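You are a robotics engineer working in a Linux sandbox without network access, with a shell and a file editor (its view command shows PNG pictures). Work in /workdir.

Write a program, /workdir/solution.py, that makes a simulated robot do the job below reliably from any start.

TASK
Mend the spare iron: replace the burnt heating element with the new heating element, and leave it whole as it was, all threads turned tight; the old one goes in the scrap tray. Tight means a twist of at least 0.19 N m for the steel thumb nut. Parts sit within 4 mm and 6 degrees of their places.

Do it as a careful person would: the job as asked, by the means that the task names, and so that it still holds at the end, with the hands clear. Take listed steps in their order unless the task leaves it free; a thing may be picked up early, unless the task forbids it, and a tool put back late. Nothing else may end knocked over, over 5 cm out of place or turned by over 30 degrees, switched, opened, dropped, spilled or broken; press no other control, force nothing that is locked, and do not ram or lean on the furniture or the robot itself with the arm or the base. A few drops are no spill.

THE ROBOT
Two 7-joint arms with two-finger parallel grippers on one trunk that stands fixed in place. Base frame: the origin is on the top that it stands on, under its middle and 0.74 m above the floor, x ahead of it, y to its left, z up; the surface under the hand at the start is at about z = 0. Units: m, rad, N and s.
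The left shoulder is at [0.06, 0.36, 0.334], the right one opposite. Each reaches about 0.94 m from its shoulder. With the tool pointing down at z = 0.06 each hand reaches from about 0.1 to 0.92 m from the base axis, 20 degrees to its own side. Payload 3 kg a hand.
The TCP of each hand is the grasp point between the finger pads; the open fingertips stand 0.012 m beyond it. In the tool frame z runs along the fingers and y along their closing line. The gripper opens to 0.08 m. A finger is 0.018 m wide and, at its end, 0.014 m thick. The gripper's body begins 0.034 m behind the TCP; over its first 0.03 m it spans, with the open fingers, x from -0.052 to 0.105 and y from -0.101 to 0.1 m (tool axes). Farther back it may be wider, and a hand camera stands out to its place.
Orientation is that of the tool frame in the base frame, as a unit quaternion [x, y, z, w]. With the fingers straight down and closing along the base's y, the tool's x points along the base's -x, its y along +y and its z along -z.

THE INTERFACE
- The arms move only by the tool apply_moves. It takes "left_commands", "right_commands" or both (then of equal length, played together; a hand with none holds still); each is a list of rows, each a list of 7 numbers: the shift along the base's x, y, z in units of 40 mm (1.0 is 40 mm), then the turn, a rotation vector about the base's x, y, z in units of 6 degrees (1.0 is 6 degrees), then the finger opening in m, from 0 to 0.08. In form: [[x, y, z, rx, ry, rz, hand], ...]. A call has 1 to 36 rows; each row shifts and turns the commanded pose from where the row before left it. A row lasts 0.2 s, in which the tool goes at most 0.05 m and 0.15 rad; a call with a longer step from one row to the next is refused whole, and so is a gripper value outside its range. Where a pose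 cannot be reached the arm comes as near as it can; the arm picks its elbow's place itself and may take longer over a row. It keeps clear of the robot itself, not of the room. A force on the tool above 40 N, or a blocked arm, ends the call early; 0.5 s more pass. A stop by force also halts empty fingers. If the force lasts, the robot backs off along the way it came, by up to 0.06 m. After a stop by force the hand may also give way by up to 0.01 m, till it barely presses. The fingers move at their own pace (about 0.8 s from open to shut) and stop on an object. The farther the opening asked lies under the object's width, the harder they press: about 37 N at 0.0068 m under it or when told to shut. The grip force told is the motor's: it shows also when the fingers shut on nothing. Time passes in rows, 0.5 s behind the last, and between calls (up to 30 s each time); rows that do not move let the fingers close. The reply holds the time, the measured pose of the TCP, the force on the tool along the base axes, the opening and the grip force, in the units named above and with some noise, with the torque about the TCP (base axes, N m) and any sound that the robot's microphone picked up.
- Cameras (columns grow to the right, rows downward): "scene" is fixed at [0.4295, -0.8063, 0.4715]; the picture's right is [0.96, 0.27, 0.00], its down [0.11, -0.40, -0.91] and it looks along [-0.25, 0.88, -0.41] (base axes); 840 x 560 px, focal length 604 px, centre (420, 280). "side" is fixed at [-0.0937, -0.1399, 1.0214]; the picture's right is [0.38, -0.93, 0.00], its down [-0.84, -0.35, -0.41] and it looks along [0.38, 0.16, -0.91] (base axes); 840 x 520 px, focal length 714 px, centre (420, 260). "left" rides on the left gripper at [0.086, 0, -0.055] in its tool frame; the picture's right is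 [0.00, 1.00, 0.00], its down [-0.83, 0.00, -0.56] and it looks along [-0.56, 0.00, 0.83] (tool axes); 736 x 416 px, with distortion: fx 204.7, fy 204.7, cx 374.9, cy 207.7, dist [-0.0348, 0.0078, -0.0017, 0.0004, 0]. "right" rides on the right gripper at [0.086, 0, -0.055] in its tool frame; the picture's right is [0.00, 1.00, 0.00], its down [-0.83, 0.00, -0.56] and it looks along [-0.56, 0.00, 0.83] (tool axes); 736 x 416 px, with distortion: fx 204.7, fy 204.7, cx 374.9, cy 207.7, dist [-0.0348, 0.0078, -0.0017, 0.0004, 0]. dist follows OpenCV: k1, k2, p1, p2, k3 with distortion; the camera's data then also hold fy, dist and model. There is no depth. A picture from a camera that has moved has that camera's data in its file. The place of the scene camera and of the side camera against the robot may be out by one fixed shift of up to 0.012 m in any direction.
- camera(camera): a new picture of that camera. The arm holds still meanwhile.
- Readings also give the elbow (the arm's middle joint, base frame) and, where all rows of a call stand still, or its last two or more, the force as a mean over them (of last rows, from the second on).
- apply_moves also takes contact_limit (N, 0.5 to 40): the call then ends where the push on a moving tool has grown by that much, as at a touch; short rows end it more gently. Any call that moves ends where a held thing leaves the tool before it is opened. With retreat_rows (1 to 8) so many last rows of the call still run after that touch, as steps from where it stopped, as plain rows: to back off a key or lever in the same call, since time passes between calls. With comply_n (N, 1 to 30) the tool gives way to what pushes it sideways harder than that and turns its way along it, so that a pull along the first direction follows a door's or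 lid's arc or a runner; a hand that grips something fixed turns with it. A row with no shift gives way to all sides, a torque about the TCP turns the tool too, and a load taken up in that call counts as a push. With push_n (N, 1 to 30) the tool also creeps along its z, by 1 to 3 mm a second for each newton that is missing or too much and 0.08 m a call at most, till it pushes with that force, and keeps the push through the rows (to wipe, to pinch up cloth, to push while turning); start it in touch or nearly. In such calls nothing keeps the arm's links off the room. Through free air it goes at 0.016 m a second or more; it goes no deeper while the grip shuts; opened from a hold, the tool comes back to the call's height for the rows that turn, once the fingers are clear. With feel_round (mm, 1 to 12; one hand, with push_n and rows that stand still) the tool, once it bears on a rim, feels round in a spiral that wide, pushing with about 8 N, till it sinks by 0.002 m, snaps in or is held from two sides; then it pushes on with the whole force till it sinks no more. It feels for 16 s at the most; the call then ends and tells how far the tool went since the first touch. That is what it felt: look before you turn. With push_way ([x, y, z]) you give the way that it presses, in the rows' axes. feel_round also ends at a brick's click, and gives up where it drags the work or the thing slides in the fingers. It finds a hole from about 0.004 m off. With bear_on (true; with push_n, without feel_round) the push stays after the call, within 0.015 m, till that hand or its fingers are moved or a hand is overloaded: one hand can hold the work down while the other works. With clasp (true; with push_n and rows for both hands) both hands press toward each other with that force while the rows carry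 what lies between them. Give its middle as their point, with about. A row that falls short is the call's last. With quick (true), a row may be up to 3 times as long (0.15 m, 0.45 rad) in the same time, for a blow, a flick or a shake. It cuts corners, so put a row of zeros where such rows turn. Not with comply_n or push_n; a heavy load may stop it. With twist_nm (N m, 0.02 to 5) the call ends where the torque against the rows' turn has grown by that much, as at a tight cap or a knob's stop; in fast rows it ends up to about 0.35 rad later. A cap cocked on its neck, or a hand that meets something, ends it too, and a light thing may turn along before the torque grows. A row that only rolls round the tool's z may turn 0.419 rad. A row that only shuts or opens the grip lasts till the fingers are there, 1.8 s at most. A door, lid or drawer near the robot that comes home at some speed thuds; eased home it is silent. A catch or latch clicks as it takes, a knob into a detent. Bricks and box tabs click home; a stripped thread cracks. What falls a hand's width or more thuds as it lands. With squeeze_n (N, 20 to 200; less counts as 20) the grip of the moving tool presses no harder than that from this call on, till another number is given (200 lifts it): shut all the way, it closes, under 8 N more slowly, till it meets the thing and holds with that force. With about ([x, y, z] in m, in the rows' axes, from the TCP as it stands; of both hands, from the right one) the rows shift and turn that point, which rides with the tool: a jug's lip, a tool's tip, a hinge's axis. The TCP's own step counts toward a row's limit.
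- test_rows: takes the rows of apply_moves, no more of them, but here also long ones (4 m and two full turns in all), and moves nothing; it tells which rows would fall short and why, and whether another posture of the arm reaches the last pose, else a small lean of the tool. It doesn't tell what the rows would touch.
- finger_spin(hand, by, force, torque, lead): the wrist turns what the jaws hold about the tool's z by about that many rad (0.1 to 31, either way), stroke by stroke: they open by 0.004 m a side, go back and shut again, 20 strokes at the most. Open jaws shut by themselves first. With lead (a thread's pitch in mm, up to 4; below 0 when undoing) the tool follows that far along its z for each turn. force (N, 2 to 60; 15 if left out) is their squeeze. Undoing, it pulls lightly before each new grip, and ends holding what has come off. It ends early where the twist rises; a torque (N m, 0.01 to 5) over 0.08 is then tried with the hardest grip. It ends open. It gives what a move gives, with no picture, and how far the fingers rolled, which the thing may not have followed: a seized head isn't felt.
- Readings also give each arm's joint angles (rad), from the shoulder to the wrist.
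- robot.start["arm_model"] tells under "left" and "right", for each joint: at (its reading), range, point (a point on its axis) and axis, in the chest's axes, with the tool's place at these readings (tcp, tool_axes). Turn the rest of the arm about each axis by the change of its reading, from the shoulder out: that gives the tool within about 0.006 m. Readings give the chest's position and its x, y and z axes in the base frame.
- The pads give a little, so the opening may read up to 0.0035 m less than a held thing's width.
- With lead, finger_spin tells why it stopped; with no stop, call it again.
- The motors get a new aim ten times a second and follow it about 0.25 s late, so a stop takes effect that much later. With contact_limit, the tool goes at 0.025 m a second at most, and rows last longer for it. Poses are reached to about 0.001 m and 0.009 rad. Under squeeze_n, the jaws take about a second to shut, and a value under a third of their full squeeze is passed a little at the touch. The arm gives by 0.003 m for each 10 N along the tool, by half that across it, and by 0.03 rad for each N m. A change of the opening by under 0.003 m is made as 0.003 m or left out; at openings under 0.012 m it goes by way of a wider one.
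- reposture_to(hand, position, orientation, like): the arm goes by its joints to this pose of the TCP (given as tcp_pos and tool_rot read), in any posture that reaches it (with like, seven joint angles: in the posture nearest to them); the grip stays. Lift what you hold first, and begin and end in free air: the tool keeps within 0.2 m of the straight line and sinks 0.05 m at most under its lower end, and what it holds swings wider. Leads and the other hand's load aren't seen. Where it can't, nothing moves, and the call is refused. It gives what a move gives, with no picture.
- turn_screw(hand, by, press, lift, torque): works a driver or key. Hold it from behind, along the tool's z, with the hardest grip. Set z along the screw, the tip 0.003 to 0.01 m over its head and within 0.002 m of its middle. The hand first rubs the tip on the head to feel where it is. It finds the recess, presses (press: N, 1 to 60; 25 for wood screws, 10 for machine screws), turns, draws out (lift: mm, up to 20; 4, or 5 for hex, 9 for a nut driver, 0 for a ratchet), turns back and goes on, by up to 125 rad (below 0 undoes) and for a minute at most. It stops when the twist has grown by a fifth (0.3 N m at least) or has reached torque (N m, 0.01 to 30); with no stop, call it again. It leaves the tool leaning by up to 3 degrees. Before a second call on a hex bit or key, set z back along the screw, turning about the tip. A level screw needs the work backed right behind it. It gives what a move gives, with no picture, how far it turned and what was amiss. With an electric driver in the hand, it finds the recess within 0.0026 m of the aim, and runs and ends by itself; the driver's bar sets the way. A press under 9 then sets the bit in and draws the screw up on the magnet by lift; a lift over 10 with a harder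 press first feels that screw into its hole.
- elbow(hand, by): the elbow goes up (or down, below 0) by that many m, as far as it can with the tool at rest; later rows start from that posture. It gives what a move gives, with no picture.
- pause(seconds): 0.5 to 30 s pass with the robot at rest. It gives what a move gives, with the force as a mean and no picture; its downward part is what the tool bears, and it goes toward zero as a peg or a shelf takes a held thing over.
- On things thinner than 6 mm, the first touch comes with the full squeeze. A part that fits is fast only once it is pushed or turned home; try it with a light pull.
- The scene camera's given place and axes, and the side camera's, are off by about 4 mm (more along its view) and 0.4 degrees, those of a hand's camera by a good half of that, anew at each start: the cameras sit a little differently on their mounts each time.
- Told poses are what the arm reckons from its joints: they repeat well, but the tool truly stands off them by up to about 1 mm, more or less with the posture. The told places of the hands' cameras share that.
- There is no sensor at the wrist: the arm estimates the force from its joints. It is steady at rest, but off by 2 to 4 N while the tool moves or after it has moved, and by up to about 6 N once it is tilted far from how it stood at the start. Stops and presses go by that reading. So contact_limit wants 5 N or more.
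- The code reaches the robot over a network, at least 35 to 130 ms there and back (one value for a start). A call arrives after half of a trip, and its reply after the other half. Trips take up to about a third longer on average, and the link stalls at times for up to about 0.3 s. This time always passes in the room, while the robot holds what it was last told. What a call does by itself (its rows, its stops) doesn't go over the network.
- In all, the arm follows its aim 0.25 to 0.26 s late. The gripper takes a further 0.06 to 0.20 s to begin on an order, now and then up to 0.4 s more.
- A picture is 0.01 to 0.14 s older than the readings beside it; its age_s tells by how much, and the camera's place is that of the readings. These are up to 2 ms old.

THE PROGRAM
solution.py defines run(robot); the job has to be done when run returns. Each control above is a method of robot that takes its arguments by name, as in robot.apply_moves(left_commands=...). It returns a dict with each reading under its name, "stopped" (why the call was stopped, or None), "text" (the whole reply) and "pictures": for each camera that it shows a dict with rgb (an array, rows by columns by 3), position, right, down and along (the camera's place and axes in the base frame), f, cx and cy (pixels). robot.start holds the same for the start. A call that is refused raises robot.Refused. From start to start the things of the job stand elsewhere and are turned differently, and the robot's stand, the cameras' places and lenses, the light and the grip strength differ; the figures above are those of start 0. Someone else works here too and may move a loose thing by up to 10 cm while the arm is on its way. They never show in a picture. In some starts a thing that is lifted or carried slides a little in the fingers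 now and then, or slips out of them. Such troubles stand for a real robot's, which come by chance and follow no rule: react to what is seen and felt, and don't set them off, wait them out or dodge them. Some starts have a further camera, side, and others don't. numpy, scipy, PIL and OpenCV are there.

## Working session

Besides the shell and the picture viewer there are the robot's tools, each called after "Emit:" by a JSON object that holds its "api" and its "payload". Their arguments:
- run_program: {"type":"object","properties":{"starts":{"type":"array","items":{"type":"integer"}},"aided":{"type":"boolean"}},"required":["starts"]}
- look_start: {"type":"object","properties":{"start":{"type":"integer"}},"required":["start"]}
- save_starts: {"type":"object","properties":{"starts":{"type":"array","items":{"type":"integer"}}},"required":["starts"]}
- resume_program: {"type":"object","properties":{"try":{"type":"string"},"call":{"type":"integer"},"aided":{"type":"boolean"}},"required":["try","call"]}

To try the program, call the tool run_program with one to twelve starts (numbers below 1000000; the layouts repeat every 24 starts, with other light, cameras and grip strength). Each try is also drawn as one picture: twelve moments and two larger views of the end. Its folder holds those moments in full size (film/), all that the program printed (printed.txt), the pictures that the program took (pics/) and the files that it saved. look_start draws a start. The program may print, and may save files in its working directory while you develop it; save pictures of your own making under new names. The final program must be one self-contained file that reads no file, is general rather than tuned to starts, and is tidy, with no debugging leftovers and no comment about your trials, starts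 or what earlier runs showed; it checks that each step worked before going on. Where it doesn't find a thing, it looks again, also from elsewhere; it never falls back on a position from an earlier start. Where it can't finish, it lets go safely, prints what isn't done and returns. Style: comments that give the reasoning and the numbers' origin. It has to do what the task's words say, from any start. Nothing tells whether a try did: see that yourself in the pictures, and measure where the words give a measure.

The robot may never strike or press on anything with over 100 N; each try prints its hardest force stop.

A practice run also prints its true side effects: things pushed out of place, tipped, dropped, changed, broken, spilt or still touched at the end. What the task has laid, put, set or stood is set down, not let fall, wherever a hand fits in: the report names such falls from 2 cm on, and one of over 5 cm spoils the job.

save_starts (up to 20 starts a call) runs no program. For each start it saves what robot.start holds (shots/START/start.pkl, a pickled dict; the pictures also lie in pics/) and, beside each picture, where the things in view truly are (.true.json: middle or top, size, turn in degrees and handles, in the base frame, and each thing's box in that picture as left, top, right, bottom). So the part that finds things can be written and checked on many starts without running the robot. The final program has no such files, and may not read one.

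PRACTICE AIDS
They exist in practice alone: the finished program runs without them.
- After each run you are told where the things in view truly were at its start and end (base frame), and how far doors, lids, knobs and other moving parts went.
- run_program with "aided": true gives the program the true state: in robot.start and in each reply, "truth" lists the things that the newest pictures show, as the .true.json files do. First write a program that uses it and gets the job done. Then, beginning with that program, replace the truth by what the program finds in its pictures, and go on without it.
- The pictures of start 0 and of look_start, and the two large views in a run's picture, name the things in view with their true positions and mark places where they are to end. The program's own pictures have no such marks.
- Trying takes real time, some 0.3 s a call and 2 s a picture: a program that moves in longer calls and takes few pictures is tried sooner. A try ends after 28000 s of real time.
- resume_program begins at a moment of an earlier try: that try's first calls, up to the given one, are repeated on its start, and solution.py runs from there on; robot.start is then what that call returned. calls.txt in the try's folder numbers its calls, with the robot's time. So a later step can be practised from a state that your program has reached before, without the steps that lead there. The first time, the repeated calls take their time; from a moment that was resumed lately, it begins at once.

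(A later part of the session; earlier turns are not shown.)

View /workdir/dev/a.jpg

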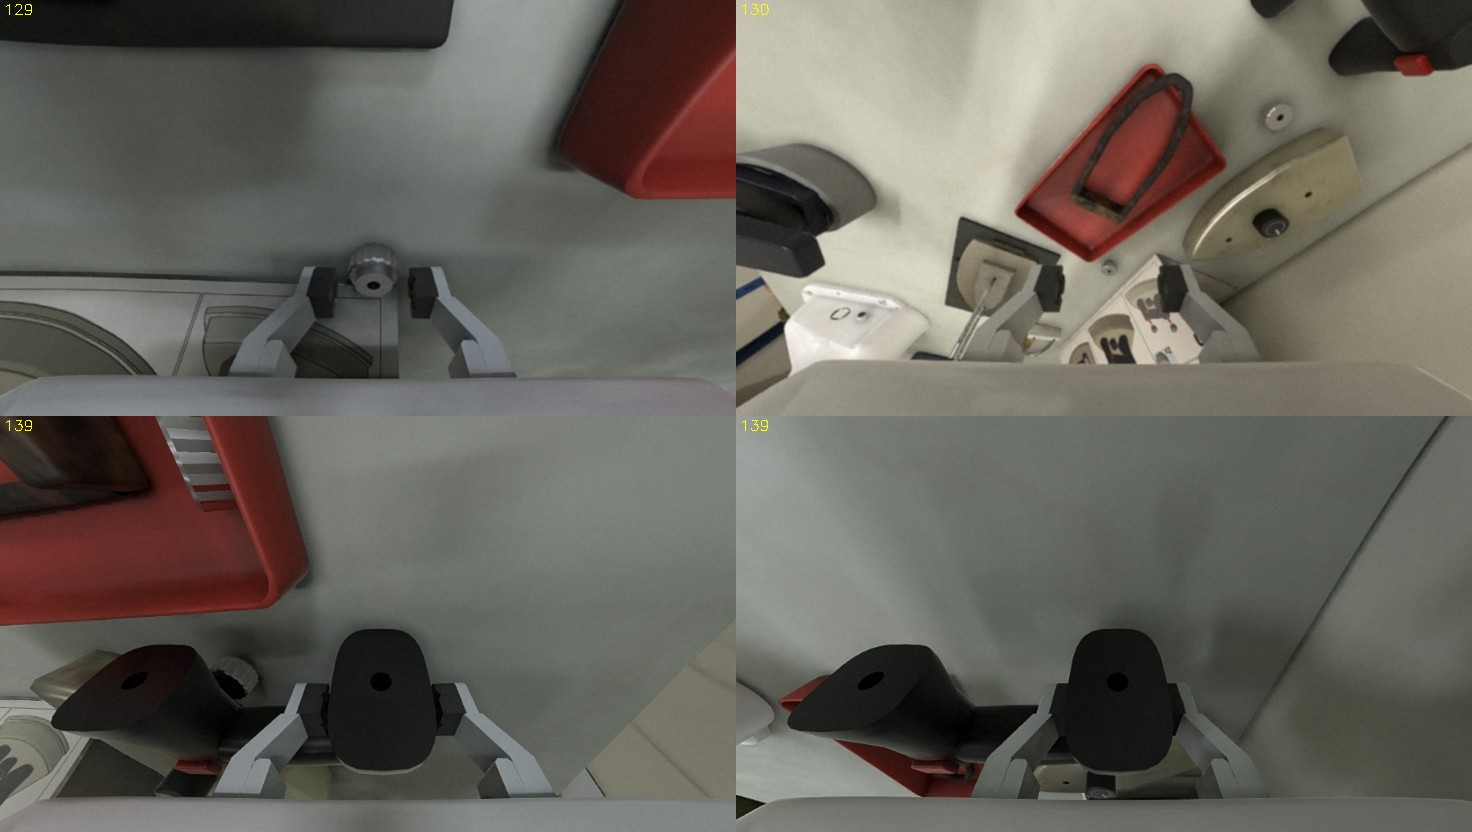

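```bash
cd /workdir && wc -l src/*.py && cat src/g_job.py
```

```text
   97 src/a_base.py
  114 src/b_shape.py
  104 src/c_parts.py
  258 src/d_see.py
  288 src/e_arm.py
  216 src/f_bench.py
  715 src/g_job.py
 1792 total
# ---------------------------------------------------------------------------
# The job.
# ---------------------------------------------------------------------------

# An arm that is not needed waits folded at its own side, the elbow behind it.
RESTING = np.array([-0.5, -0.55, -0.45, 2.8, -0.3, 0.88, 0.0])
# A shoulder bulges along its second joint's axis. The left wrist works close by
# the right shoulder, so that goes on to turn its bulge out of the way.
RESTS = {"left": [RESTING], "right": [RESTING, np.array([0.6, -0.83, -1.27, 2.54, -0.89, 1.12, 0.57])]}
# Where an arm takes up its work. On the way between the two the hand rises by
# 0.1 m, so both lie low enough to keep the wrist under the shelf.
READY = {"left": shift(0.3, 0.0, 0.22) @ DOWN, "right": shift(0.33, -0.14, 0.22) @ DOWN}
# The left arm with its upper arm upright and its forearm pointing across, 0.08 m short of the shelf.
FOLDED = np.array([1.8, 0.0, -0.68, 2.22, 0.0, 0.92, 1.12])
SURE = 0.35        # the match from which a thing counts as seen; true fits give 0.6 to 0.95
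THREAD = 0.006     # a nut takes the thread this far over its seat
PITCH = 0.001      # that of the 6 mm studs
TIGHT = 0.25       # N m: the task's 0.19, and room for the noise of the wrist's estimate
# What can slide between the pads, in the tool's axes: along and about x, y and
# z. Slides are looked for in hops of that kind; most go down as well.
IN_HAND = np.r_[0.004, 0.0005, 0.004, np.radians([1.5, 8, 3])]
SLIDES = [np.r_[x, 0, z, np.radians([0, lean, roll])] for z in (0, 0.004)
          for x, lean, roll in ((0, 0, 0), (0.003, 0, 0), (-0.003, 0, 0), (0, 5, 0), (0, -5, 0), (0, 0, 4), (0, 0, -4))]
SLIDES.append(np.r_[0, 0, -0.004, 0, 0, 0])
# Slack of a thing that may lie on anything, and of one that was seen a moment
# ago: the hand's told place is off by up to 1 mm, more or less with the posture.
LOOSE = np.r_[0.05, 0.05, 0.004, np.radians([5, 5, 20])]
SETTLED = np.r_[0.001, 0.001, 0.0002, np.radians([0.1, 0.1, 0.5])]
# What a part may lie on: the bench, the tray's floor, the mat or the spare part
# board, the sole, and the cover when laid aside and when in its place.
LEVELS = (0.0, 0.004, 0.008, 0.018, 0.034, 0.052)
# How much room the hand is to have: to things and to the bench top in m, and to
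# its joints' limits in rad. The last resorts are BARE for what is in hand, and
# GRAZING for what is to be taken: the hand is drawn a little large, and goes by feel.
AMPLE, FAIR, SCANT = (0.007, 0.001, 0.17), (0.0045, 0.0, 0.09), (0.002, 0.0, 0.02)
BARE, GRAZING = (0.001, -0.003, 0.01), (-0.0015, 0.0, 0.01)
# The bores leave the studs about 1 mm of play. A part that catches is tried
# once more as it is then seen to sit, and then one and two plays aside.
RETRIES = [np.zeros(3)] * 2 + [*ring(0, 0, 0, 0.001, count=5), *ring(0, 0, 0, -0.002, count=7)]


def misfit(part, pose):
    """How far any point of a part is from where it would be at a pose."""
    # A nut is round, so only its axis counts.
    points = np.outer((0.122, 0.147), UP) if part.shape is NUT else part.shape.probes
    return np.linalg.norm(carry(part.pose, points) - carry(pose, points), axis=1).max()


class Job:
    def __init__(self, robot):
        self.nuts, self.handle, self.cover, self.burnt, self.new = make_parts()
        self.parts = [*self.nuts, self.handle, self.cover, self.burnt, self.new]
        self.mat, self.sole = Part("mat", MAT), Part("sole", SOLE)
        self.tray, self.leaflet = Part("scrap tray", TRAY), Part("leaflet", LEAFLET)
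        self.bench = Thing(ROOM, None)
        readings = dict(robot.start)
        self.left, self.right = (Arm(robot, side, readings, [self.bench, self.leaflet]) for side in ("left", "right"))
        self.arm = None       # only one arm is over the bench at a time
        self.patience = 15    # how often a thing may go astray before the job is given up
        self.balked = []      # the tool poses on the way down to which the hand has met something
        self.undone = []      # the names of the steps that are still to do

    def parking(self):
        return parking_spots(self.left, self.bench.pose[:3, 3])

    def things(self, *apart):
        """All that is known to stand in the way, of the hand or of its sight."""
        things = [self.bench, self.mat, self.sole, self.tray, self.leaflet, *self.parts]
        return [Thing(FEET, np.eye(4))] + [Thing(TRAY_WALLS, t.pose) if t is self.tray else t
                                           for t in things if t.pose is not None and t not in apart]

    def seated(self):
        return [p for p in self.parts if p.pose is not None and misfit(p, self.sole.pose @ p.seat) < 0.008]

    # -- Moving about --------------------------------------------------------

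    def way_to(self, *goals):
        """A path to the first of the goals that the hand can get to, or None."""
        arm = self.arm
        paths = (route(arm, arm.pose, goal, self.things(arm.part), load=arm.load) for goal in goals)
        return next(filter(None, paths), None)

    def travel(self, *goals):
        """Goes to one of the goals, if need be by way of where the arm takes up its work."""
        arm, ready = self.arm, READY[self.arm.side]
        path = not arm.flipped and self.way_to(*goals)
        if not path:
            arm.follow(self.way_to(ready))
            if arm.flipped:
                arm.reposture(arm.chain.posture(ready))
            path = self.way_to(*goals)
        if not path:
            raise Trouble(f"the {arm.side} hand has no clear way to {goals[0][:3, 3].round(3)}")
        arm.follow(path)

    def duck(self, arm):
        """Takes an arm back and down at the outset, when its forearm may all but touch the shelf."""
        x, y, _ = arm.pose[:3, 3]
        if arm is self.right or arm.angles[1] < 0.2:
            arm.play(between(arm.pose, shift(max(x - 0.08, 0.36), y, 0.29) @ DOWN))
            return
        # The left arm lies stretched out under the shelf, and would rise into it as it folded.
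        # So it stretches to 0.69 m, as low as the leaflet lets it, takes its elbow over to the
        # inner side in steps so small that the hand keeps its height, and folds from there.
        shoulder = arm.chain.points[1]
        y = min(y, shoulder[1] - np.sqrt(max(0.69 ** 2 - (x - shoulder[0]) ** 2, 0)))
        arm.play(between(arm.pose, shift(x, y, 0.295) @ DOWN))
        swing, wanted, _ = arm.chain.swing(arm.chain.place(arm.angles)[1])
        for angle in np.arange(38, swing + 3, -10)[::-1]:
            arm.reposture(arm.chain.posture(shift(x, y, 0.295) @ DOWN, arm.angles, extra=angle - wanted))
        arm.reposture(FOLDED)

    def rest(self, arm):
        if arm is self.arm:
            self.travel(READY[arm.side])
            self.arm = None
        for angles in RESTS[arm.side]:
            arm.reposture(angles)

    def wake(self, arm):
        """Sends the other arm to rest and brings this one over the bench."""
        if arm is not self.arm:
            if self.arm:
                self.rest(self.arm)
            for angles in RESTS[arm.side][:-1] + [arm.chain.posture(READY[arm.side])]:
                arm.reposture(angles)
            self.arm = arm
        if not arm.calibrated and self.sole.pose is not None:
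            self.calibrate()

    # -- Looking -------------------------------------------------------------

    def outlooks(self, point, heights=(0.24,), yaws=(0, -70, 70, -140, 140)):
        """Pictures of a point from each side that the hand can get to."""
        arm = self.arm
        for yaw in yaws:
            poses = [shift(*point[:2], z) @ turn(z=yaw) @ shift(-back, aside) @ DOWN
                     for back in (0.0, 0.07, -0.05, 0.14) for z in heights for aside in (0, 0.08, -0.08)]
            path = self.way_to(*(pose for pose in poses if clearance(arm.hand(pose), self.things(arm.part)) > 0.015))
            if path:
                arm.follow(path)
                yield arm.view()

    def tour(self, thing, span):
        """Pictures of where a thing was, and then of places farther afield, with their
        offsets: from where the hand is, then from all round. The thing is lost if they run out."""
        middle = thing.middle
        for offset in (np.zeros(3), *ring(0, 0, 0, 1.5 * span, count=6)):
            for view in itertools.chain([self.arm.view()], self.outlooks(middle + offset)):
                yield offset, view
        raise Trouble(f"the {thing.name} is nowhere to be seen")

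    def sightings(self, thing, span, guesses, earlier=()):
        """Looks for a thing within span of the guesses. Gives each picture that shows it, and sets its pose."""
        for offset, view in self.tour(thing, span):
            moved = [Thing(guess.shape, pose_of(offset) @ guess.pose, guess.slack) for guess in guesses]
            found = search([*earlier, view], moved, span, self.things(thing))
            if found.match > SURE + 0.1:
                thing.pose = found.pose
                yield view

    def glimpses(self, nut):
        """The same for a nut. First it is taken to be where it was; failing that it
        is looked for from afar, as a speck. No speck is given more than twice."""
        yield self.arm.view()
        given = np.empty((0, 3))
        for _, view in self.tour(nut, 0.15):
            # It lies on the bench, or else on top of the cover.
            low, high = (view.specks(point, self.things(nut, self.mat))
                         for point in (self.arm.pose[:3, 3] * [1, 1, 0], carry(self.cover.pose, 0.053 * UP)))
            for speck in [*low, *(speck for speck in high if self.cover.distance(speck) < 0.008)]:
                x, y, _ = speck - self.bench.pose[:3, 3]
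                # The bolts of the robot's own feet look much like nuts.
                if (BENCH_X[0] < x < BENCH_X[1] and BENCH_Y[0] < y < BENCH_Y[1] and FEET.distance(speck) > 0.05
                        and np.sum(np.linalg.norm(given - speck, axis=1) < 0.02) < 2):
                    given, sight = np.vstack([given, speck]), speck - view.pose[:3, 3]
                    nut.pose = pose_of(speck + sight * nut.shape.radius / 2 / sight[2] - nut.shape.middle)
                    yield view

    def find(self, thing, span, guesses, earlier=()):
        return next(self.sightings(thing, span, guesses, earlier))

    def find_part(self, part):
        """Finds a part that may lie any way up, on anything. Two looks from close by,
        from other sides, have to bear out the first; they also tell the height."""
        guesses = [Thing(part.shape, part.pose, LOOSE)]
        guesses += [guess for z in LEVELS[1::2] for way in part.lyings(z, LOOSE) for guess in way]
        enough = SURE + 0.2
        for view in self.glimpses(part) if part.shape is NUT else self.sightings(part, 0.15, guesses):
            yaws = sorted(range(-150, 91, 30), key=lambda yaw: abs(abs(yaw - yaw_of(self.arm.pose @ DOWN)) - 45))
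            heights = part.middle[2] + min(4 * part.shape.radius, 0.11) + np.array([0.0, 0.04, 0.09, 0.14])
            views = [view, *itertools.islice(self.outlooks(part.middle, heights, yaws), 2)][-2:]
            sight = part.middle - view.pose[:3, 3]
            ways = [way for z in LEVELS for slack in (FLAT, LOOSE) for way in part.lyings(z, slack, sight)]
            fits = [search(views, way, 0.012, self.things(part), tries=3)
                    for way in ways + [[Thing(part.shape, part.pose, LOOSE)]]]
            # A fit that has sunk into another thing shows so few edges that they match by chance.
            for thing in fits:
                thing.match *= thing.seen > 0.5 * sum(view.edges(thing)[4].sum() for view in views)
            # More freedom always fits a little better, so it has to be clearly better.
            best = max(fits, key=lambda thing: thing.match + 0.03 * (thing.slack is FLAT))
            if best.match > enough:
                part.pose = best.pose
                return
            # Odd specks can nearly pass for a nut. A larger part that keeps falling short is only badly lit.
            if part.shape is not NUT:
                enough = max(enough - 0.04, SURE + 0.1)

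    def track(self, thing, views, slack=None):
        """Refits a thing to the views. The newest has to bear it out alone."""
        others = self.things(thing)
        check = Thing(thing.shape, thing.pose, thing.slack if slack is None else slack)
        fit(views[-1:], [check], others)
        if check.seen < 1500 * thing.shape.radius:     # too little of it shows to tell
            return
        if check.match < SURE or misfit(thing, check.pose) > 0.01:
            raise Astray(thing, "is not where it was")
        thing.pose = check.pose
        if len(views) > 1:
            fit(views, [thing], others, reaches=(3, 2, 2))

    def round_views(self, yaws):
        """Pictures of the iron from several sides, from just over the nuts."""
        views = []
        for yaw in yaws:
            self.travel(*(shift(*self.sole.pose[:2, 3], 0.19) @ shift(*aside) @ turn(z=yaw * self.arm.chain.side) @ DOWN
                          for aside in ((0, 0), (0.02, 0.05), (0.03, 0.09), (-0.04, 0))))
            views.append(self.arm.view())
        return views

    def calibrate(self):
        """Turning the hand over the iron tells the camera's error on its mount
        from the iron's place: the first turns with the hand, the second stays."""
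        views = self.round_views((0, -90, -180))
        iron = [self.mat, self.sole] + [p for p in self.seated() if p is not self.burnt]
        on_mat = [inverse(self.mat.pose) @ thing.pose for thing in iron]
        fit(views, [self.mat], self.things(self.mat), reaches=(12, 9, 6, 4, 3), mount=True)
        for thing, pose in zip(iron, on_mat):
            thing.pose = self.mat.pose @ pose
        fit(views, iron, reaches=(4, 3, 2, 2), mount=True)
        if self.mat.match < 0.5:
            raise Trouble(f"the {self.arm.side} camera's pictures of the mat don't agree")
        self.arm.calibrated = True

    def survey(self):
        self.duck(self.right)
        self.rest(self.right)
        self.duck(self.left)
        self.wake(self.left)
        self.travel(shift(z=0.05) @ READY["left"])
        self.mat.pose = shift(0.3, -0.05)
        view = self.find(self.mat, 0.18, spun(self.mat, 90))
        # The mat looks the same both ways round; the cover's outline does not.
        ways = [Thing(COVER, self.mat.pose @ turn(z=yaw), FLAT) for yaw in (0, 180)]
        for way in ways:
            fit([view], [way], [Thing(HANDLE, way.pose)])
        self.mat.pose = self.mat.pose @ turn(z=0 if ways[0].match > ways[1].match else 180)
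        for thing in (self.sole, *self.nuts, self.handle, self.cover, self.burnt):
            thing.pose = self.mat.pose @ thing.seat
< truncated lines 270-413 >
...rm
        arm.jaws(grip.opening)
        self.travel(shift(z=0.05) @ part.pose @ grip.pose)
        arm.prepare(part.pose @ grip.pose)
        views = [arm.view()]
        self.track(part, views)
        low = part.pose @ grip.pose
        if (arm.feel(shift(z=0.03) @ low) or arm.feel(low)) and arm.pose[2, 3] > low[2, 3] + 0.003:
            self.balked.append(low)
            raise Astray(part, "is in the fingers' way")
        self.track(part, views + [arm.view()])
        if np.linalg.norm(pose_gap(arm.pose, part.pose @ grip.pose)[:2]) > 0.0005:
            arm.play([at_height(part.pose @ grip.pose, arm.pose[2, 3])])

    def lift(self, part, grip):
        """Shuts the fingers on a part and lifts it clear."""
        arm = self.arm
        arm.part, arm.grip, arm.load = part, grip, Thing(part.shape, inverse(grip.pose))
        arm.jaws(0.0)
        arm.move(self.above(part, part.pose) @ grip.pose, stride=0.012)
        self.weigh()

    def weigh(self):
        """Looks at how the part sits in the fingers; gives the picture."""
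        arm = self.arm
        view = arm.view()
        # Too little shows of a nut that is held aslant, and it is only going to a stopover.
        if arm.part.shape is NUT and arm.grip in arm.part.makeshifts:
            return view
        inside, shape, before = [view.from_tool()], arm.load.shape, arm.load.pose
        still = Thing(shape, before, IN_HAND * [1, 1, 1, 0.05, 0.05, 1], np.zeros(3))
        fit(inside, [still])
        slid = climb(inside, Thing(shape, before, IN_HAND, np.zeros(3)), SLIDES)
        if slid.match < SURE + 0.25:
            turned = [Thing(shape, turn(*angle * axis) @ before, IN_HAND, np.zeros(3))
                      for angle in sorted(range(-45, 46, 5), key=abs) for axis in np.eye(3)]
            far = climb(inside, search(inside, turned, 0.02, plane=np.eye(3)[::2]), SLIDES)
            slid = far if far.match > slid.match else slid
        # Of so many fits one is always a little better, so it has to be clearly better.
        load = slid if slid.match > still.match + 0.05 else still
        if load.match < SURE:
            raise Trouble(f"the {arm.part.name} can't be made out in the fingers")
        arm.load = load
        arm.part.pose = arm.pose @ load.pose
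        return view

    def set_down(self, base, seat):
        """Lowers the held part till it touches; tells whether that was where it should."""
        arm = self.arm
        home = base.pose @ seat @ inverse(arm.load.pose)
        # On the bench it may come to rest on the spare part board, or a nut may have slid unseen.
        spare = 0.003 + LEVELS[2] * (base is self.bench)
        if not arm.feel(shift(z=spare) @ home):
            arm.feel(shift(z=-0.003) @ home, 0.001)
        return arm.pose[2, 3] < home[2, 3] + spare + 0.001

    def slip_on(self, seat):
        """Lowers the held part into the iron; tells whether its grip let it get there.
        It is never pressed while it catches: that would twist it in the fingers."""
        arm, part, goal = self.arm, self.arm.part, self.sole.pose @ seat
        entry = part.entry - seat[2, 3]
        # The height to go to, the stride, and the touch. It goes slowly past the studs' tips
        # and the shoulders 15 mm under them, and at the end. On the studs it rubs a little.
        stages = ((entry + 0.008, 0.005, 6), (max(entry - 0.019, -0.001), 0.001, 6),
                  (0.008, 0.004, 9), (-0.001, 0.001, 9))

        def left():
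            return arm.pose[2, 3] - (goal @ inverse(arm.load.pose))[2, 3]

        for aside in RETRIES:
            for rise, stride, limit in stages:
                if left() > rise + 0.003:
                    self.weigh()
                    home = pose_of(aside) @ goal @ inverse(arm.load.pose)
                    arm.move(at_height(home, arm.pose[2, 3]))
                    if not self.workable(arm, part, goal, arm.hold, BARE):
                        return False
                    if arm.feel(shift(z=rise) @ home, stride, limit):
                        break
            if left() < 0.002:
                return True
            arm.move(shift(z=0.005) @ arm.pose)
        arm.move(at_height(arm.pose, (self.above(part, goal) @ arm.hold.pose)[2, 3]), stride=0.012)
        raise Astray(self.sole, f"does not take the {part.name}")

    def put(self, goals):
        """Carries the held part to one of its goals, or else to a stopover, and lets go once it rests there."""
        arm, part, grip = self.arm, self.arm.part, self.arm.hold
        direct = arm.grip in part.grips and self.choose(arm, part, arm.pose, grip, goals, AMPLE, SCANT, BARE)
        choice = direct or self.choose(arm, part, arm.pose, grip, self.stopovers(part, grip, goals), AMPLE, SCANT, BARE)
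        if not choice:     # so it is laid down anyhow, by an upright hand, and taken anew
            seats = [spot @ shift(z=z) @ part.tipped(grip, grip.slant)
                     for z in (0, 0.006, 0.012) for spot in self.free_spots(part)]
            choice = self.choose(arm, part, arm.pose, grip, self.asides(part, seats), BARE)
        if not choice:
            raise Trouble(f"the {part.name} can't be set down as it sits in the fingers")
        base, seat = choice
        self.travel(self.above(part, base.pose @ seat) @ grip.pose)
        arm.prepare(base.pose @ seat @ grip.pose)
        view = self.weigh()
        if base is self.sole and self.cover in self.seated():
            self.track(self.cover, [view], SETTLED)
        if base is not self.bench:
            self.track(base, [view], SETTLED)
        goal = base.pose @ seat
        if not self.workable(arm, part, goal, arm.hold, BARE):
            return     # it has slid on the way, so the place has to be chosen anew
        high = self.above(part, goal) @ arm.hold.pose
        arm.move(high)
        if not (self.slip_on(seat) if base is self.sole else self.set_down(base, seat)):
            arm.move(at_height(arm.pose, high[2, 3]), stride=0.012)
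            self.weigh()
            return
        arm.forget()
        arm.jaws(grip.opening)
        arm.move(self.leaving(part, arm.pose))
        part.pose = goal
        if direct:
            self.track(part, [arm.view()])
        else:
            self.find_part(part)

    def bring(self, part, goals, near):
        """Gets a part to within near of one of its goals: seats on a base."""
        for _ in range(16):
            if self.arm.part:
                self.put(goals)
            elif min(misfit(part, base.pose @ seat) for base, seat in goals) < near:
                return
            else:
                arm, grip = self.plan(part, goals)
                self.wake(arm)
                self.reach_round(part, grip)
                self.lift(part, grip)
        raise Trouble(f"the {part.name} does not go where it belongs")

    # -- The nuts ------------------------------------------------------------

    def rise(self, nut):
        return nut.pose[2, 3] - self.sole.pose[2, 3]

    def stroke(self, nut, way, torque, look):
        """Turns a nut on (way 1) or off (-1) by one sweep of the wrist; tells
        by how many rad, and why it stopped short."""
        arm = self.arm
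        views = [arm.view()] if look else []
        if arm.sweep(1) + arm.sweep(-1) < 1.2:
            arm.set_elbow()
        back = arm.sweep(-way)
        upright = turn(z=yaw_of(arm.pose @ DOWN) + way * np.degrees(back)) @ DOWN
        arm.play(between(arm.pose, pose_of((nut.pose @ nut.grips[0].pose)[:3, 3]) @ upright, -way * back))
        if look:
            # The two ends of the sweep show it from two sides, which gives its height.
            found = Thing(NUT, nut.pose, nut.slack + np.r_[0, 0, 0.003, 0, 0, 0])
            fit(views + [arm.view()], [found], self.things(nut))
            if found.match < SURE:
                raise Astray(nut, "is not between the fingers")
            nut.pose = found.pose
        angle = max(arm.sweep(way), 0.8)
        stopped = arm.call("finger_spin", hand=arm.side, by=way * angle, lead=way * 1000 * PITCH, torque=torque)
        if not stopped:
            height = nut.pose[2, 3] - way * PITCH * angle / (2 * np.pi)
            nut.pose = at_height(nut.pose, np.clip(height, -PITCH, THREAD + PITCH))
        return angle, stopped

    def unscrew(self, nut):
        """Undoes a nut, if it is on its stud, and ends holding it."""
        if nut not in self.seated():
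            return
        arm, grip = self.plan(nut, self.asides(nut))
        self.wake(arm)
        self.reach_round(nut, grip)
        idle = 0.0
        for count in range(60):     # its six turns take about twenty strokes
            look = count % 4 == 3
            angle, stopped = self.stroke(nut, -1, 0.6, look)
            # Off its thread, a nut may still hang on the stud and not be felt to be
            # free. Once it is seen at the thread's end, two more turns make sure.
            idle = idle + angle if (look or idle) and self.rise(nut) > THREAD - 0.0004 else 0.0
            if "come off" in stopped or idle > 4 * np.pi:
                nut.pose = arm.pose @ inverse(grip.pose)
                self.lift(nut, grip)
                return
        raise Trouble(f"the {nut.name} does not come off")

    def tighten(self, nut):
        """Runs a nut down its stud; tells whether it has come tight on its seat."""
        if nut not in self.seated():
            return False
        arm, grip = self.plan(nut, [(self.sole, nut.seat @ turn(z=yaw_of(nut.pose)))])
        self.wake(arm)
        self.reach_round(nut, grip)
        stops = 0
        for count in range(60):
            # One stop could be a chance reading; it has to hold at a second try.
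            stopped = self.stroke(nut, 1, TIGHT, stops or count % 4 == 3)[1]
            stops = stops + 1 if "torque asked for" in stopped else 0
            if stops == 2 or (count > 16 and self.rise(nut) > THREAD - 0.001):
                break
        arm.jaws(grip.opening)
        arm.move(shift(z=0.04) @ arm.pose)
        self.track(nut, [arm.view()])
        return stops == 2 and self.rise(nut) < 0.002

    def fasten(self, nut):
        on_thread = [(self.sole, shift(z=THREAD) @ nut.seat @ turn(z=yaw)) for yaw in (0, -90, 90, 180)]
        for _ in range(3):
            self.persist(self.bring, nut, on_thread, 0.003)
            if self.persist(self.tighten, nut):
                return
            # It has not taken the thread, or has jammed on it: off, and on again.
            self.persist(self.unscrew, nut)
        raise Trouble(f"the {nut.name} does not come tight")

    # -- The whole job -------------------------------------------------------

    def look_over(self, *things):
        """Finds exactly where things of the iron are."""
        self.wake(self.left)
        views = self.round_views((-90, 0))
        for thing in things:
            self.track(thing, views)

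    def scrap_seats(self):
        """The tray leaves an element 25 mm to spare on every side, so it can
        also lie off the middle or askew where that helps the hand to reach."""
        seats = [turn(z=yaw) @ shift(x, y, LEVELS[1]) @ turn(z=skew) @ self.burnt.upright
                 for off, skew in ((0.012, 0), (0.018, 0), (0.015, 12), (0.015, -12))
                 for yaw in (0, 180) for x in (0, -off, off) for y in (0, -off, off)]
        walls = [Thing(TRAY_WALLS, np.eye(4))]
        return [(self.tray, seat) for seat in seats if clearance(Thing(ELEMENT, seat), walls) > 0.005]

    def take_apart(self):
        stack = [self.cover, self.handle, *self.nuts[::-1]]
        for part in stack[::-1]:
            # Places are allotted at first, and again if something has come to lie in one.
            if not self.asides(part):
                ends = (self.burnt.pose, self.tray.pose @ self.scrap_seats()[0][1])
                hands = [self.left.hand(pose @ self.burnt.grips[0].pose) for pose in ends]
                allot_parking(stack, self.parking, self.things(*stack), hands + [self.tray], self.bench.pose[:3, 3])
            if part in self.nuts:
                self.persist(self.unscrew, part)
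            self.persist(self.bring, part, self.asides(part), 0.015)
            stack.remove(part)

    def scrap(self):
        self.persist(self.bring, self.burnt, self.scrap_seats(), 0.015)

    def put_together(self):
        for part in (self.new, self.cover, self.handle):
            self.persist(self.look_over, self.sole)
            self.persist(self.bring, part, [(self.sole, part.seat)], 0.004)

    def screw_down(self):
        for nut in self.nuts[::-1]:
            self.persist(self.look_over, self.sole)
            self.fasten(nut)
        # Drawing one end of the handle down may have eased the nut at the other.
        if not self.persist(self.tighten, self.nuts[1]):
            raise Trouble(f"the {self.nuts[1].name} is not tight")

    def look_in_tray(self):
        for view in itertools.islice(self.outlooks(self.tray.middle), 1):
            self.track(self.tray, [view])
            self.track(self.burnt, [view])

    def check(self):
        """A last look at all that the job asks for."""
        self.persist(self.look_in_tray)
        self.scrap()
        # The handle and the nuts can only sit that low if all that is under them is home.
        self.persist(self.look_over, self.sole, self.handle, *self.nuts)
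        for part in (self.handle, *self.nuts):
            if misfit(part, self.sole.pose @ part.seat) > 0.004:
                raise Trouble(f"the {part.name} does not sit in its place")

    def mend(self):
        steps = {"finding the things": self.survey,
                 "taking the iron apart": self.take_apart,
                 "putting the burnt element in the scrap tray": self.scrap,
                 "fitting the new element, the cover and the handle": self.put_together,
                 "turning the nuts tight": self.screw_down,
                 "checking the work": self.check,
                 "drawing the hand back": lambda: self.rest(self.arm)}
        self.undone = list(steps)
        for name, step in steps.items():
            step()
            self.undone.remove(name)

    def let_go(self):
        """Sets down what is held, in its place aside or else on whatever is under it, and backs off."""
        arm = self.arm
        if arm.part:
            with contextlib.suppress(Trouble):
                self.put(self.asides(arm.part))
        if arm.part:
            with contextlib.suppress(Trouble):
                arm.feel(at_height(arm.pose, 0.015))
        arm.forget()
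        arm.jaws(min(arm.read("gripper_width") + 0.018, 0.08))
        arm.feel(at_height(arm.pose, max(arm.pose[2, 3], 0.2)))


def run(robot):
    job = Job(robot)
    try:
        job.mend()
    except Trouble as trouble:
        print(f"Stopped because {trouble}. Not done: {'; '.join(job.undone)}.")
        if job.arm:
            with contextlib.suppress(Trouble):
                job.let_go()
```

```bash
cd /workdir && cat src/f_bench.py
```

```text
# ---------------------------------------------------------------------------
# The bench: what stands where, and ways for the hand between those things.
# ---------------------------------------------------------------------------

# The workplace round the repair mat, in the base's axes: the bench's ends,
# the wall behind it, and the laundry tub and cloth dish at its right end.
BENCH_X, BENCH_Y = (-0.39, 0.41), (-0.6, 0.6)
ROOM = solid(box((0.41, 0.5), (-0.8, 0.8), (0.0, 0.5)),
             box((0.01, 0.3), (-0.595, -0.395), (0.0, 0.085)),
             box((0.03, 0.28), (-0.58, -0.41), (0.0, 0.145)),
             box((-0.15, 0.02), (-0.62, -0.42), (0.0, 0.06)))
# The feet and shoulders of the robot's arms, and its camera mast, in the base frame.
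FEET = solid(*(drum(0.06, y, zs, radius) for y in (-0.36, 0.36)
               for zs, radius in (((0.0, 0.25), 0.088), ((0.25, 0.42), 0.135))),
             box((-0.11, 0.085), (-0.05, 0.05), (0.0, 0.1)),
             np.vstack([ring(0, 0, 0.1, 0.03), ring(-0.1, 0, 0.55, 0.03)]))


def clearance(thing, obstacles, enough=0.04):
    """How near a thing comes to any of the obstacles, up to enough."""
    probes, middle = carry(thing.pose, thing.shape.probes), thing.middle
    for other in obstacles:
        if other.distance(middle) < thing.shape.radius + enough:
            enough = min(enough, other.distance(probes).min())
            if other.shape.radius < 0.3:     # a stud or a corner can pass between the probes of the hand
                enough = min(enough, thing.distance(carry(other.pose, other.shape.probes)).min())
    return enough


def route(arm, start, goal, obstacles, opening=None, load=None):
    """A path from start to goal: up, across and down, in a bow if need be; or None."""

    def room(pose):
        moving = [arm.hand(pose, opening)] + ([Thing(load.shape, pose @ load.pose)] if load else [])
        return min(min(clearance(thing, obstacles, 0.015), thing.bottom) for thing in moving)

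    ends = [arm.chain.posture(pose) for pose in (start, goal)]
    if ends[0] is None or not arm.chain.can_follow([goal], 0.02):
        return None
    # The wrist's joint can't go all the way round, so it sets the way of the roll.
    roll = arm.chain.side * (ends[0][6] - ends[1][6])
    # Straight up and down, the hand is sure to a millimetre. Going across, it
    # cuts corners, so it gets 12 mm wherever there is that much.
    least, wide = (min(room(start), enough) - 0.001 for enough in (0.003, 0.011))
    a, b = start[:3, 3], goal[:3, 3]
    side = unit(np.cross(UP, b - a))
    bows = (0.0, 0.06, -0.06, 0.12, -0.12) if np.linalg.norm((b - a)[:2]) > 0.1 else (0.0,)
    # Best at the height of the higher end or over it. A hand that is near its
    # joints' limits may have to stay lower, or to rise turning or reaching out.
    low, high = sorted((a[2], b[2]))
    heights = sorted({high, *(max(low, z) for z in (0.1, 0.14, 0.18, 0.22, 0.26))},
                     key=lambda z: (z < high, abs(z - high)))
    turning = between(start, pose_of(a - b) @ goal, roll)
    outsets = [(start, 0.0)]
    if wide > 0.003:
        outward = unit((a - arm.chain.points[1]) * [1, 1, 0])
        outsets += [(turning[len(turning) // 2], roll / 2), (pose_of(0.06 * outward) @ start, 0.0)]
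    # A hand that has come to stand close by the wall must be able to leave it again.
    margins = (0.012, np.clip(room(at_height(start, 0.26)) - 0.001, 0.002, 0.005))
    for (outset, rolled), margin, height in itertools.product(outsets, margins, heights):
        first, last = at_height(outset, height), at_height(goal, height)
        up, down = ([] if np.allclose(p, q) else between(p, q, r)
                    for p, q, r in ((start, first, rolled), (last, goal, 0)))
        if (min(room(first), room(last)) < margin or any(room(pose) < least for pose in down)
                or any(room(pose) < (least if outset is start else wide) for pose in up)):
            continue
        straight = between(first, last, roll - rolled, stride=0.025)
        share = np.arange(1, len(straight) + 1) / len(straight)
        for bow in bows:
            across = [pose_of(side * bow * np.sin(np.pi * k)) @ pose for k, pose in zip(share, straight)]
            # A row at rest keeps each corner sharp.
            path = up + up[-1:] + across + across[-1:] * bool(down) + down
            if all(room(pose) >= margin for pose in across) and arm.chain.can_follow([start] + path, 0.02):
                return path
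    return None


def parking_spots(arm, origin):
    """The points of the bench's free left end that the left hand can work at."""
    spots = np.array([(x, y, 0) for x in np.arange(0.0, 0.4, 0.015) for y in np.arange(0.15, 0.6, 0.015)]) + origin
    # With the tool down, the arm works well this far from its shoulder.
    spots = spots[np.abs(np.linalg.norm(spots[:, :2] - (0.06, 0.36), axis=1) - 0.525) < 0.2]
    return spots[[arm.chain.can_follow([shift(x, y, 0.02) @ turn(z=-45) @ DOWN], 0.0) for x, y, _ in spots]]


def room_at(points, obstacles, origin):
    """The room round each row of points. The bench's edge gets 20 mm more: what falls there is lost."""
    edge = origin[1] + BENCH_Y[1] - 0.02 - points[..., 1]
    return np.min([edge] + [other.distance(points) for other in obstacles], axis=(0, 2))


def allot_parking(parts, spots, obstacles, taken, origin):
    """Gives each part one of the spots, clear of the room that is taken by
    the hand later on. The biggest part chooses first."""
    for part in parts:
        best, grip = (-1.0, None), part.grips[0]
        hand = hand_shape(round(1000 * grip.opening))
        for yaw in part.parking_yaws:
            pose = turn(z=yaw) @ part.upright
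            room = room_at(carry(pose, part.shape.probes[::2]) + spots[:, None], obstacles + taken, origin)
            good = np.argsort(-room)[:120]
            points = carry(pose @ grip.pose, hand.probes[::3]) + spots[good, None]
            room = np.minimum(room[good], np.min([other.distance(points).min(axis=1) for other in obstacles], axis=0))
            # Best near the iron, and not within 0.15 m of the wall, where the hand has little choice of grips.
            x, y, _ = (spots[good] - origin).T
            worth = room.clip(None, 0.028) - 0.02 * np.hypot(x, y) - 0.15 * (x + 0.15 - BENCH_X[1]).clip(0)
            if worth.max() > best[0]:
                best = (worth.max(), pose_of(spots[good[worth.argmax()]]) @ pose, room[worth.argmax()])
        if best[2] < 0.005:
            raise Trouble(f"there is no room to lay the {part.name} aside")
        part.asides = [pose_of(-origin) @ best[1]]
        taken = taken + [Thing(solid(part.shape.probes), best[1]), Thing(hand, best[1] @ grip.pose)]


class Grip:
    """A tool pose in a part's own frame, and the part's width between the fingers.
    play: how much wider they open; slant: how far the hand leans while the part is upright."""

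    def __init__(self, pose, width, play=0.018):
        self.pose, self.width, self.opening = pose, width, min(width + play, 0.08)
        self.slant = tilt_of(pose @ DOWN)


class Part(Thing):
    """A thing of the job. grips: the best first; makeshifts: grips that only
    serve to lay it better; seat: its pose in the iron; entry: how far over its
    seat it first meets the sole or the studs; tilts: the ways in which it can
    lie, as turns about its y; asides: poses in which it can be laid aside, in
    the frame of the bench."""

    def __init__(self, name, shape, slack=FLAT, grips=(), makeshifts=(), seat=np.eye(4), entry=0.0,
                 tilts=(0,), parking_yaws=(0,)):
        super().__init__(shape, None, slack)
        self.name, self.grips, self.makeshifts = name, list(grips), list(makeshifts)
        self.seat, self.entry, self.tilts, self.parking_yaws = seat, entry, tilts, parking_yaws
        self.upright, self.asides = self.laid(pose_of(-shape.middle), UP), []

    def laid(self, pose, up, z=0.0):
        """The pose next to this one in which it lies at height z, with its direction up on top."""
        way = pose[:3, :3] @ up
        axis = unit(np.cross(way, UP) + 1e-9 * pose[:3, 1])
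        pose = nudged(pose, np.r_[0, 0, 0, np.arccos(way[2].clip(-1, 1)) * axis], carry(pose, self.shape.middle))
        return shift(z=z - Thing(self.shape, pose).bottom) @ pose

    def lyings(self, z, slack, sight=UP):
        """For each way that it can lie at height z, guesses at all yaws. They
        are moved along a line of sight, so as to look the same from there."""
        for tilt in self.tilts:
            guess = Thing(self.shape, self.laid(self.pose, carry(turn(y=tilt), UP), z), slack)
            guess.pose = pose_of(sight * [1, 1, 0] * (guess.middle - self.middle)[2] / sight[2]) @ guess.pose
            yield spun(guess, 0 if self.shape is NUT and tilt % 180 == 0 else 180)

    def tipped(self, grip, tilt):
        """Its pose on the bench in a grip, when the hand leans so as to give it that tilt."""
        axis = unit(np.cross(grip.pose[:3, 2], UP) + [0, 1e-9, 0])
        pose = DOWN @ inverse(grip.pose)
        up = carry(pose_of(rotvec=np.radians(tilt) * axis), UP)
        return self.laid(pose_of(-carry(pose, self.shape.middle)) @ pose, up)


def make_parts():
    # The fingers reach 14 mm beyond the TCP, so each grip takes the top 12 to
    # 24 mm of the part and stays clear of what lies under it.
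    grips = [Grip(shift(z=0.1425) @ turn(z=yaw) @ DOWN, 0.0245) for yaw in (0, -90, 90, 180, -45, 45)]
    # A nut that has fallen may lie on both its rims, on its head's rim or upside
    # down. Near the bench the hand can lean by 30 degrees toward its camera and
    # by 50 away from it, so a slanting grip can tip it by a quarter turn.
    ways = list(itertools.product((20, 40, 62, 76, 110, 130, 152), np.arange(0, 360, 22.5), (0, 180)))
    # Out of a tight corner it is first fetched by a hand turned any way, or leaning and by its faces.
    ways += [(slant, 0, yaw + off) for slant in (0, 52, 90, 180)
             for off in (0, 20, -20, 45) for yaw in (0, 180, 90, -90)]
    ways += [(90, side, yaw) for side in (22.5, -22.5, 45, -45) for yaw in (90, -90)]
    makeshifts = [Grip(shift(z=np.interp(slant, (62, 130), (0.1375, 0.13))) @ turn(z=side) @ turn(y=slant)
                       @ turn(z=yaw) @ DOWN @ shift(z=-0.007), 0.018)
                  for slant, side, yaw in sorted(ways, key=lambda way: way[0])]
    nuts = [Part(f"{end} nut", NUT, FLAT * [1, 1, 1, 1, 1, 1e-3], grips, makeshifts, shift(y=y), entry=0.015,
                 tilts=(0, 52, 90, 180), parking_yaws=range(-135, 46, 45)) for end, y in zip(("rear", "front"), STUDS)]
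    grips = [Grip(shift(0, 0.009, 0.114) @ turn(z=yaw) @ DOWN, 0.030) for yaw in (-90, 90)]
    # Close by the wall or the leaflet, the hand leans along the bar to give the wrist room.
    makeshifts = [Grip(shift(0, 0.009, 0.114) @ turn(z=yaw) @ turn(y=lean) @ DOWN, 0.030)
                  for yaw in (-90, 90) for lean in (20, -20)]
    # With the bar along the wall, it leans across the bar, open so wide that the lower finger gets past.
    makeshifts += [Grip(shift(0, 0.009, 0.112) @ turn(y=side * lean) @ turn(z=yaw) @ DOWN, 0.027, play)
                   for lean, play in ((15, 0.024), (30, 0.038), (42, 0.053)) for side in (1, -1) for yaw in (-90, 90)]
    # A handle that has fallen lies on its feet's edges and its bar, and is taken by a post.
    makeshifts += [Grip(shift(0, y, 0.074) @ turn(y=side * slant) @ turn(z=yaw) @ DOWN @ shift(z=-0.004), 0.031)
                   for slant in (68, 72, 101) for side in (1, -1) for y in STUDS for yaw in (0, 180)]
    handle = Part("handle", HANDLE, FLAT, grips, makeshifts, entry=0.089, tilts=(0, 101, -101),
                  parking_yaws=range(-30, 151, 30))
    # The studs stand higher than the hand's body and camera while it holds the
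    # knob. Turned 35 degrees off their line, it lets both pass beside it.
    grips = [Grip(shift(0, 0.009, 0.068) @ turn(z=yaw) @ DOWN, 0.031) for yaw in (-55, -125, 55, 125)]
    # Leaning, the corners of the fingers dip 2.5 mm lower than their ends did.
    makeshifts = [Grip(shift(0, 0.009, 0.068 + 0.0025 * bool(lean)) @ turn(z=yaw) @ turn(y=lean) @ DOWN, 0.031)
                  for lean in (0, 20, -20, 35) for yaw in range(0, 360, 30)]
    cover = Part("cover", COVER, FLAT, grips, makeshifts, entry=0.092, parking_yaws=range(-75, 121, 15))
    # The block lies only 30 mm behind the rear stud. Taken near one end, with
    # the hand leaning out that way, it lets the stud pass beside the body.
    grips = [Grip(shift(side * 0.02, 0.0876, 0.046) @ turn(y=side * lean) @ turn(z=90 - 90 * side * way) @ DOWN, 0.0146)
             for way in (1, -1) for lean in (22, 32) for side in (1, -1)]
    # Where that hand has no room, the block can be taken across its middle or
    # by its ends, or the tube by one leg; upright, or leaning along the pads.
    holds = [(shift(0, 0.0876, 0.044), 0.0146), (shift(0, 0.0876, 0.044) @ turn(z=90), 0.0684)]
    holds += [(shift(x, y, 0.0335) @ turn(z=90), 0.009) for y in (0.045, 0.012) for x in (-0.032, 0.032)]
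    makeshifts = [Grip(shift(z=0.0025 * bool(lean)) @ hold @ turn(z=yaw) @ turn(y=lean) @ DOWN, width)
                  for hold, width in holds for lean in (0, 25, -20, 40) for yaw in (0, 180)]
    # An element may lie aslant, with one end on the spare part board.
    aslant = np.r_[0.05, 0.05, 0.004, np.radians([4, 4, 20])]
    elements = [Part(f"{age} element", ELEMENT, aslant, grips, makeshifts, entry=0.012) for age in ("burnt", "new")]
    for element in elements:
        # The spare lies to the right of the mat, where both hands reach.
        element.asides = [shift(x, y) @ turn(z=yaw) @ element.upright for yaw in (0, 30, -30, 60, -60, 90, -90)
                          for y in (-0.255, -0.2, -0.3) for x in (0.06, 0.1, 0.02, 0.14)]
    return nuts, handle, cover, *elements
```

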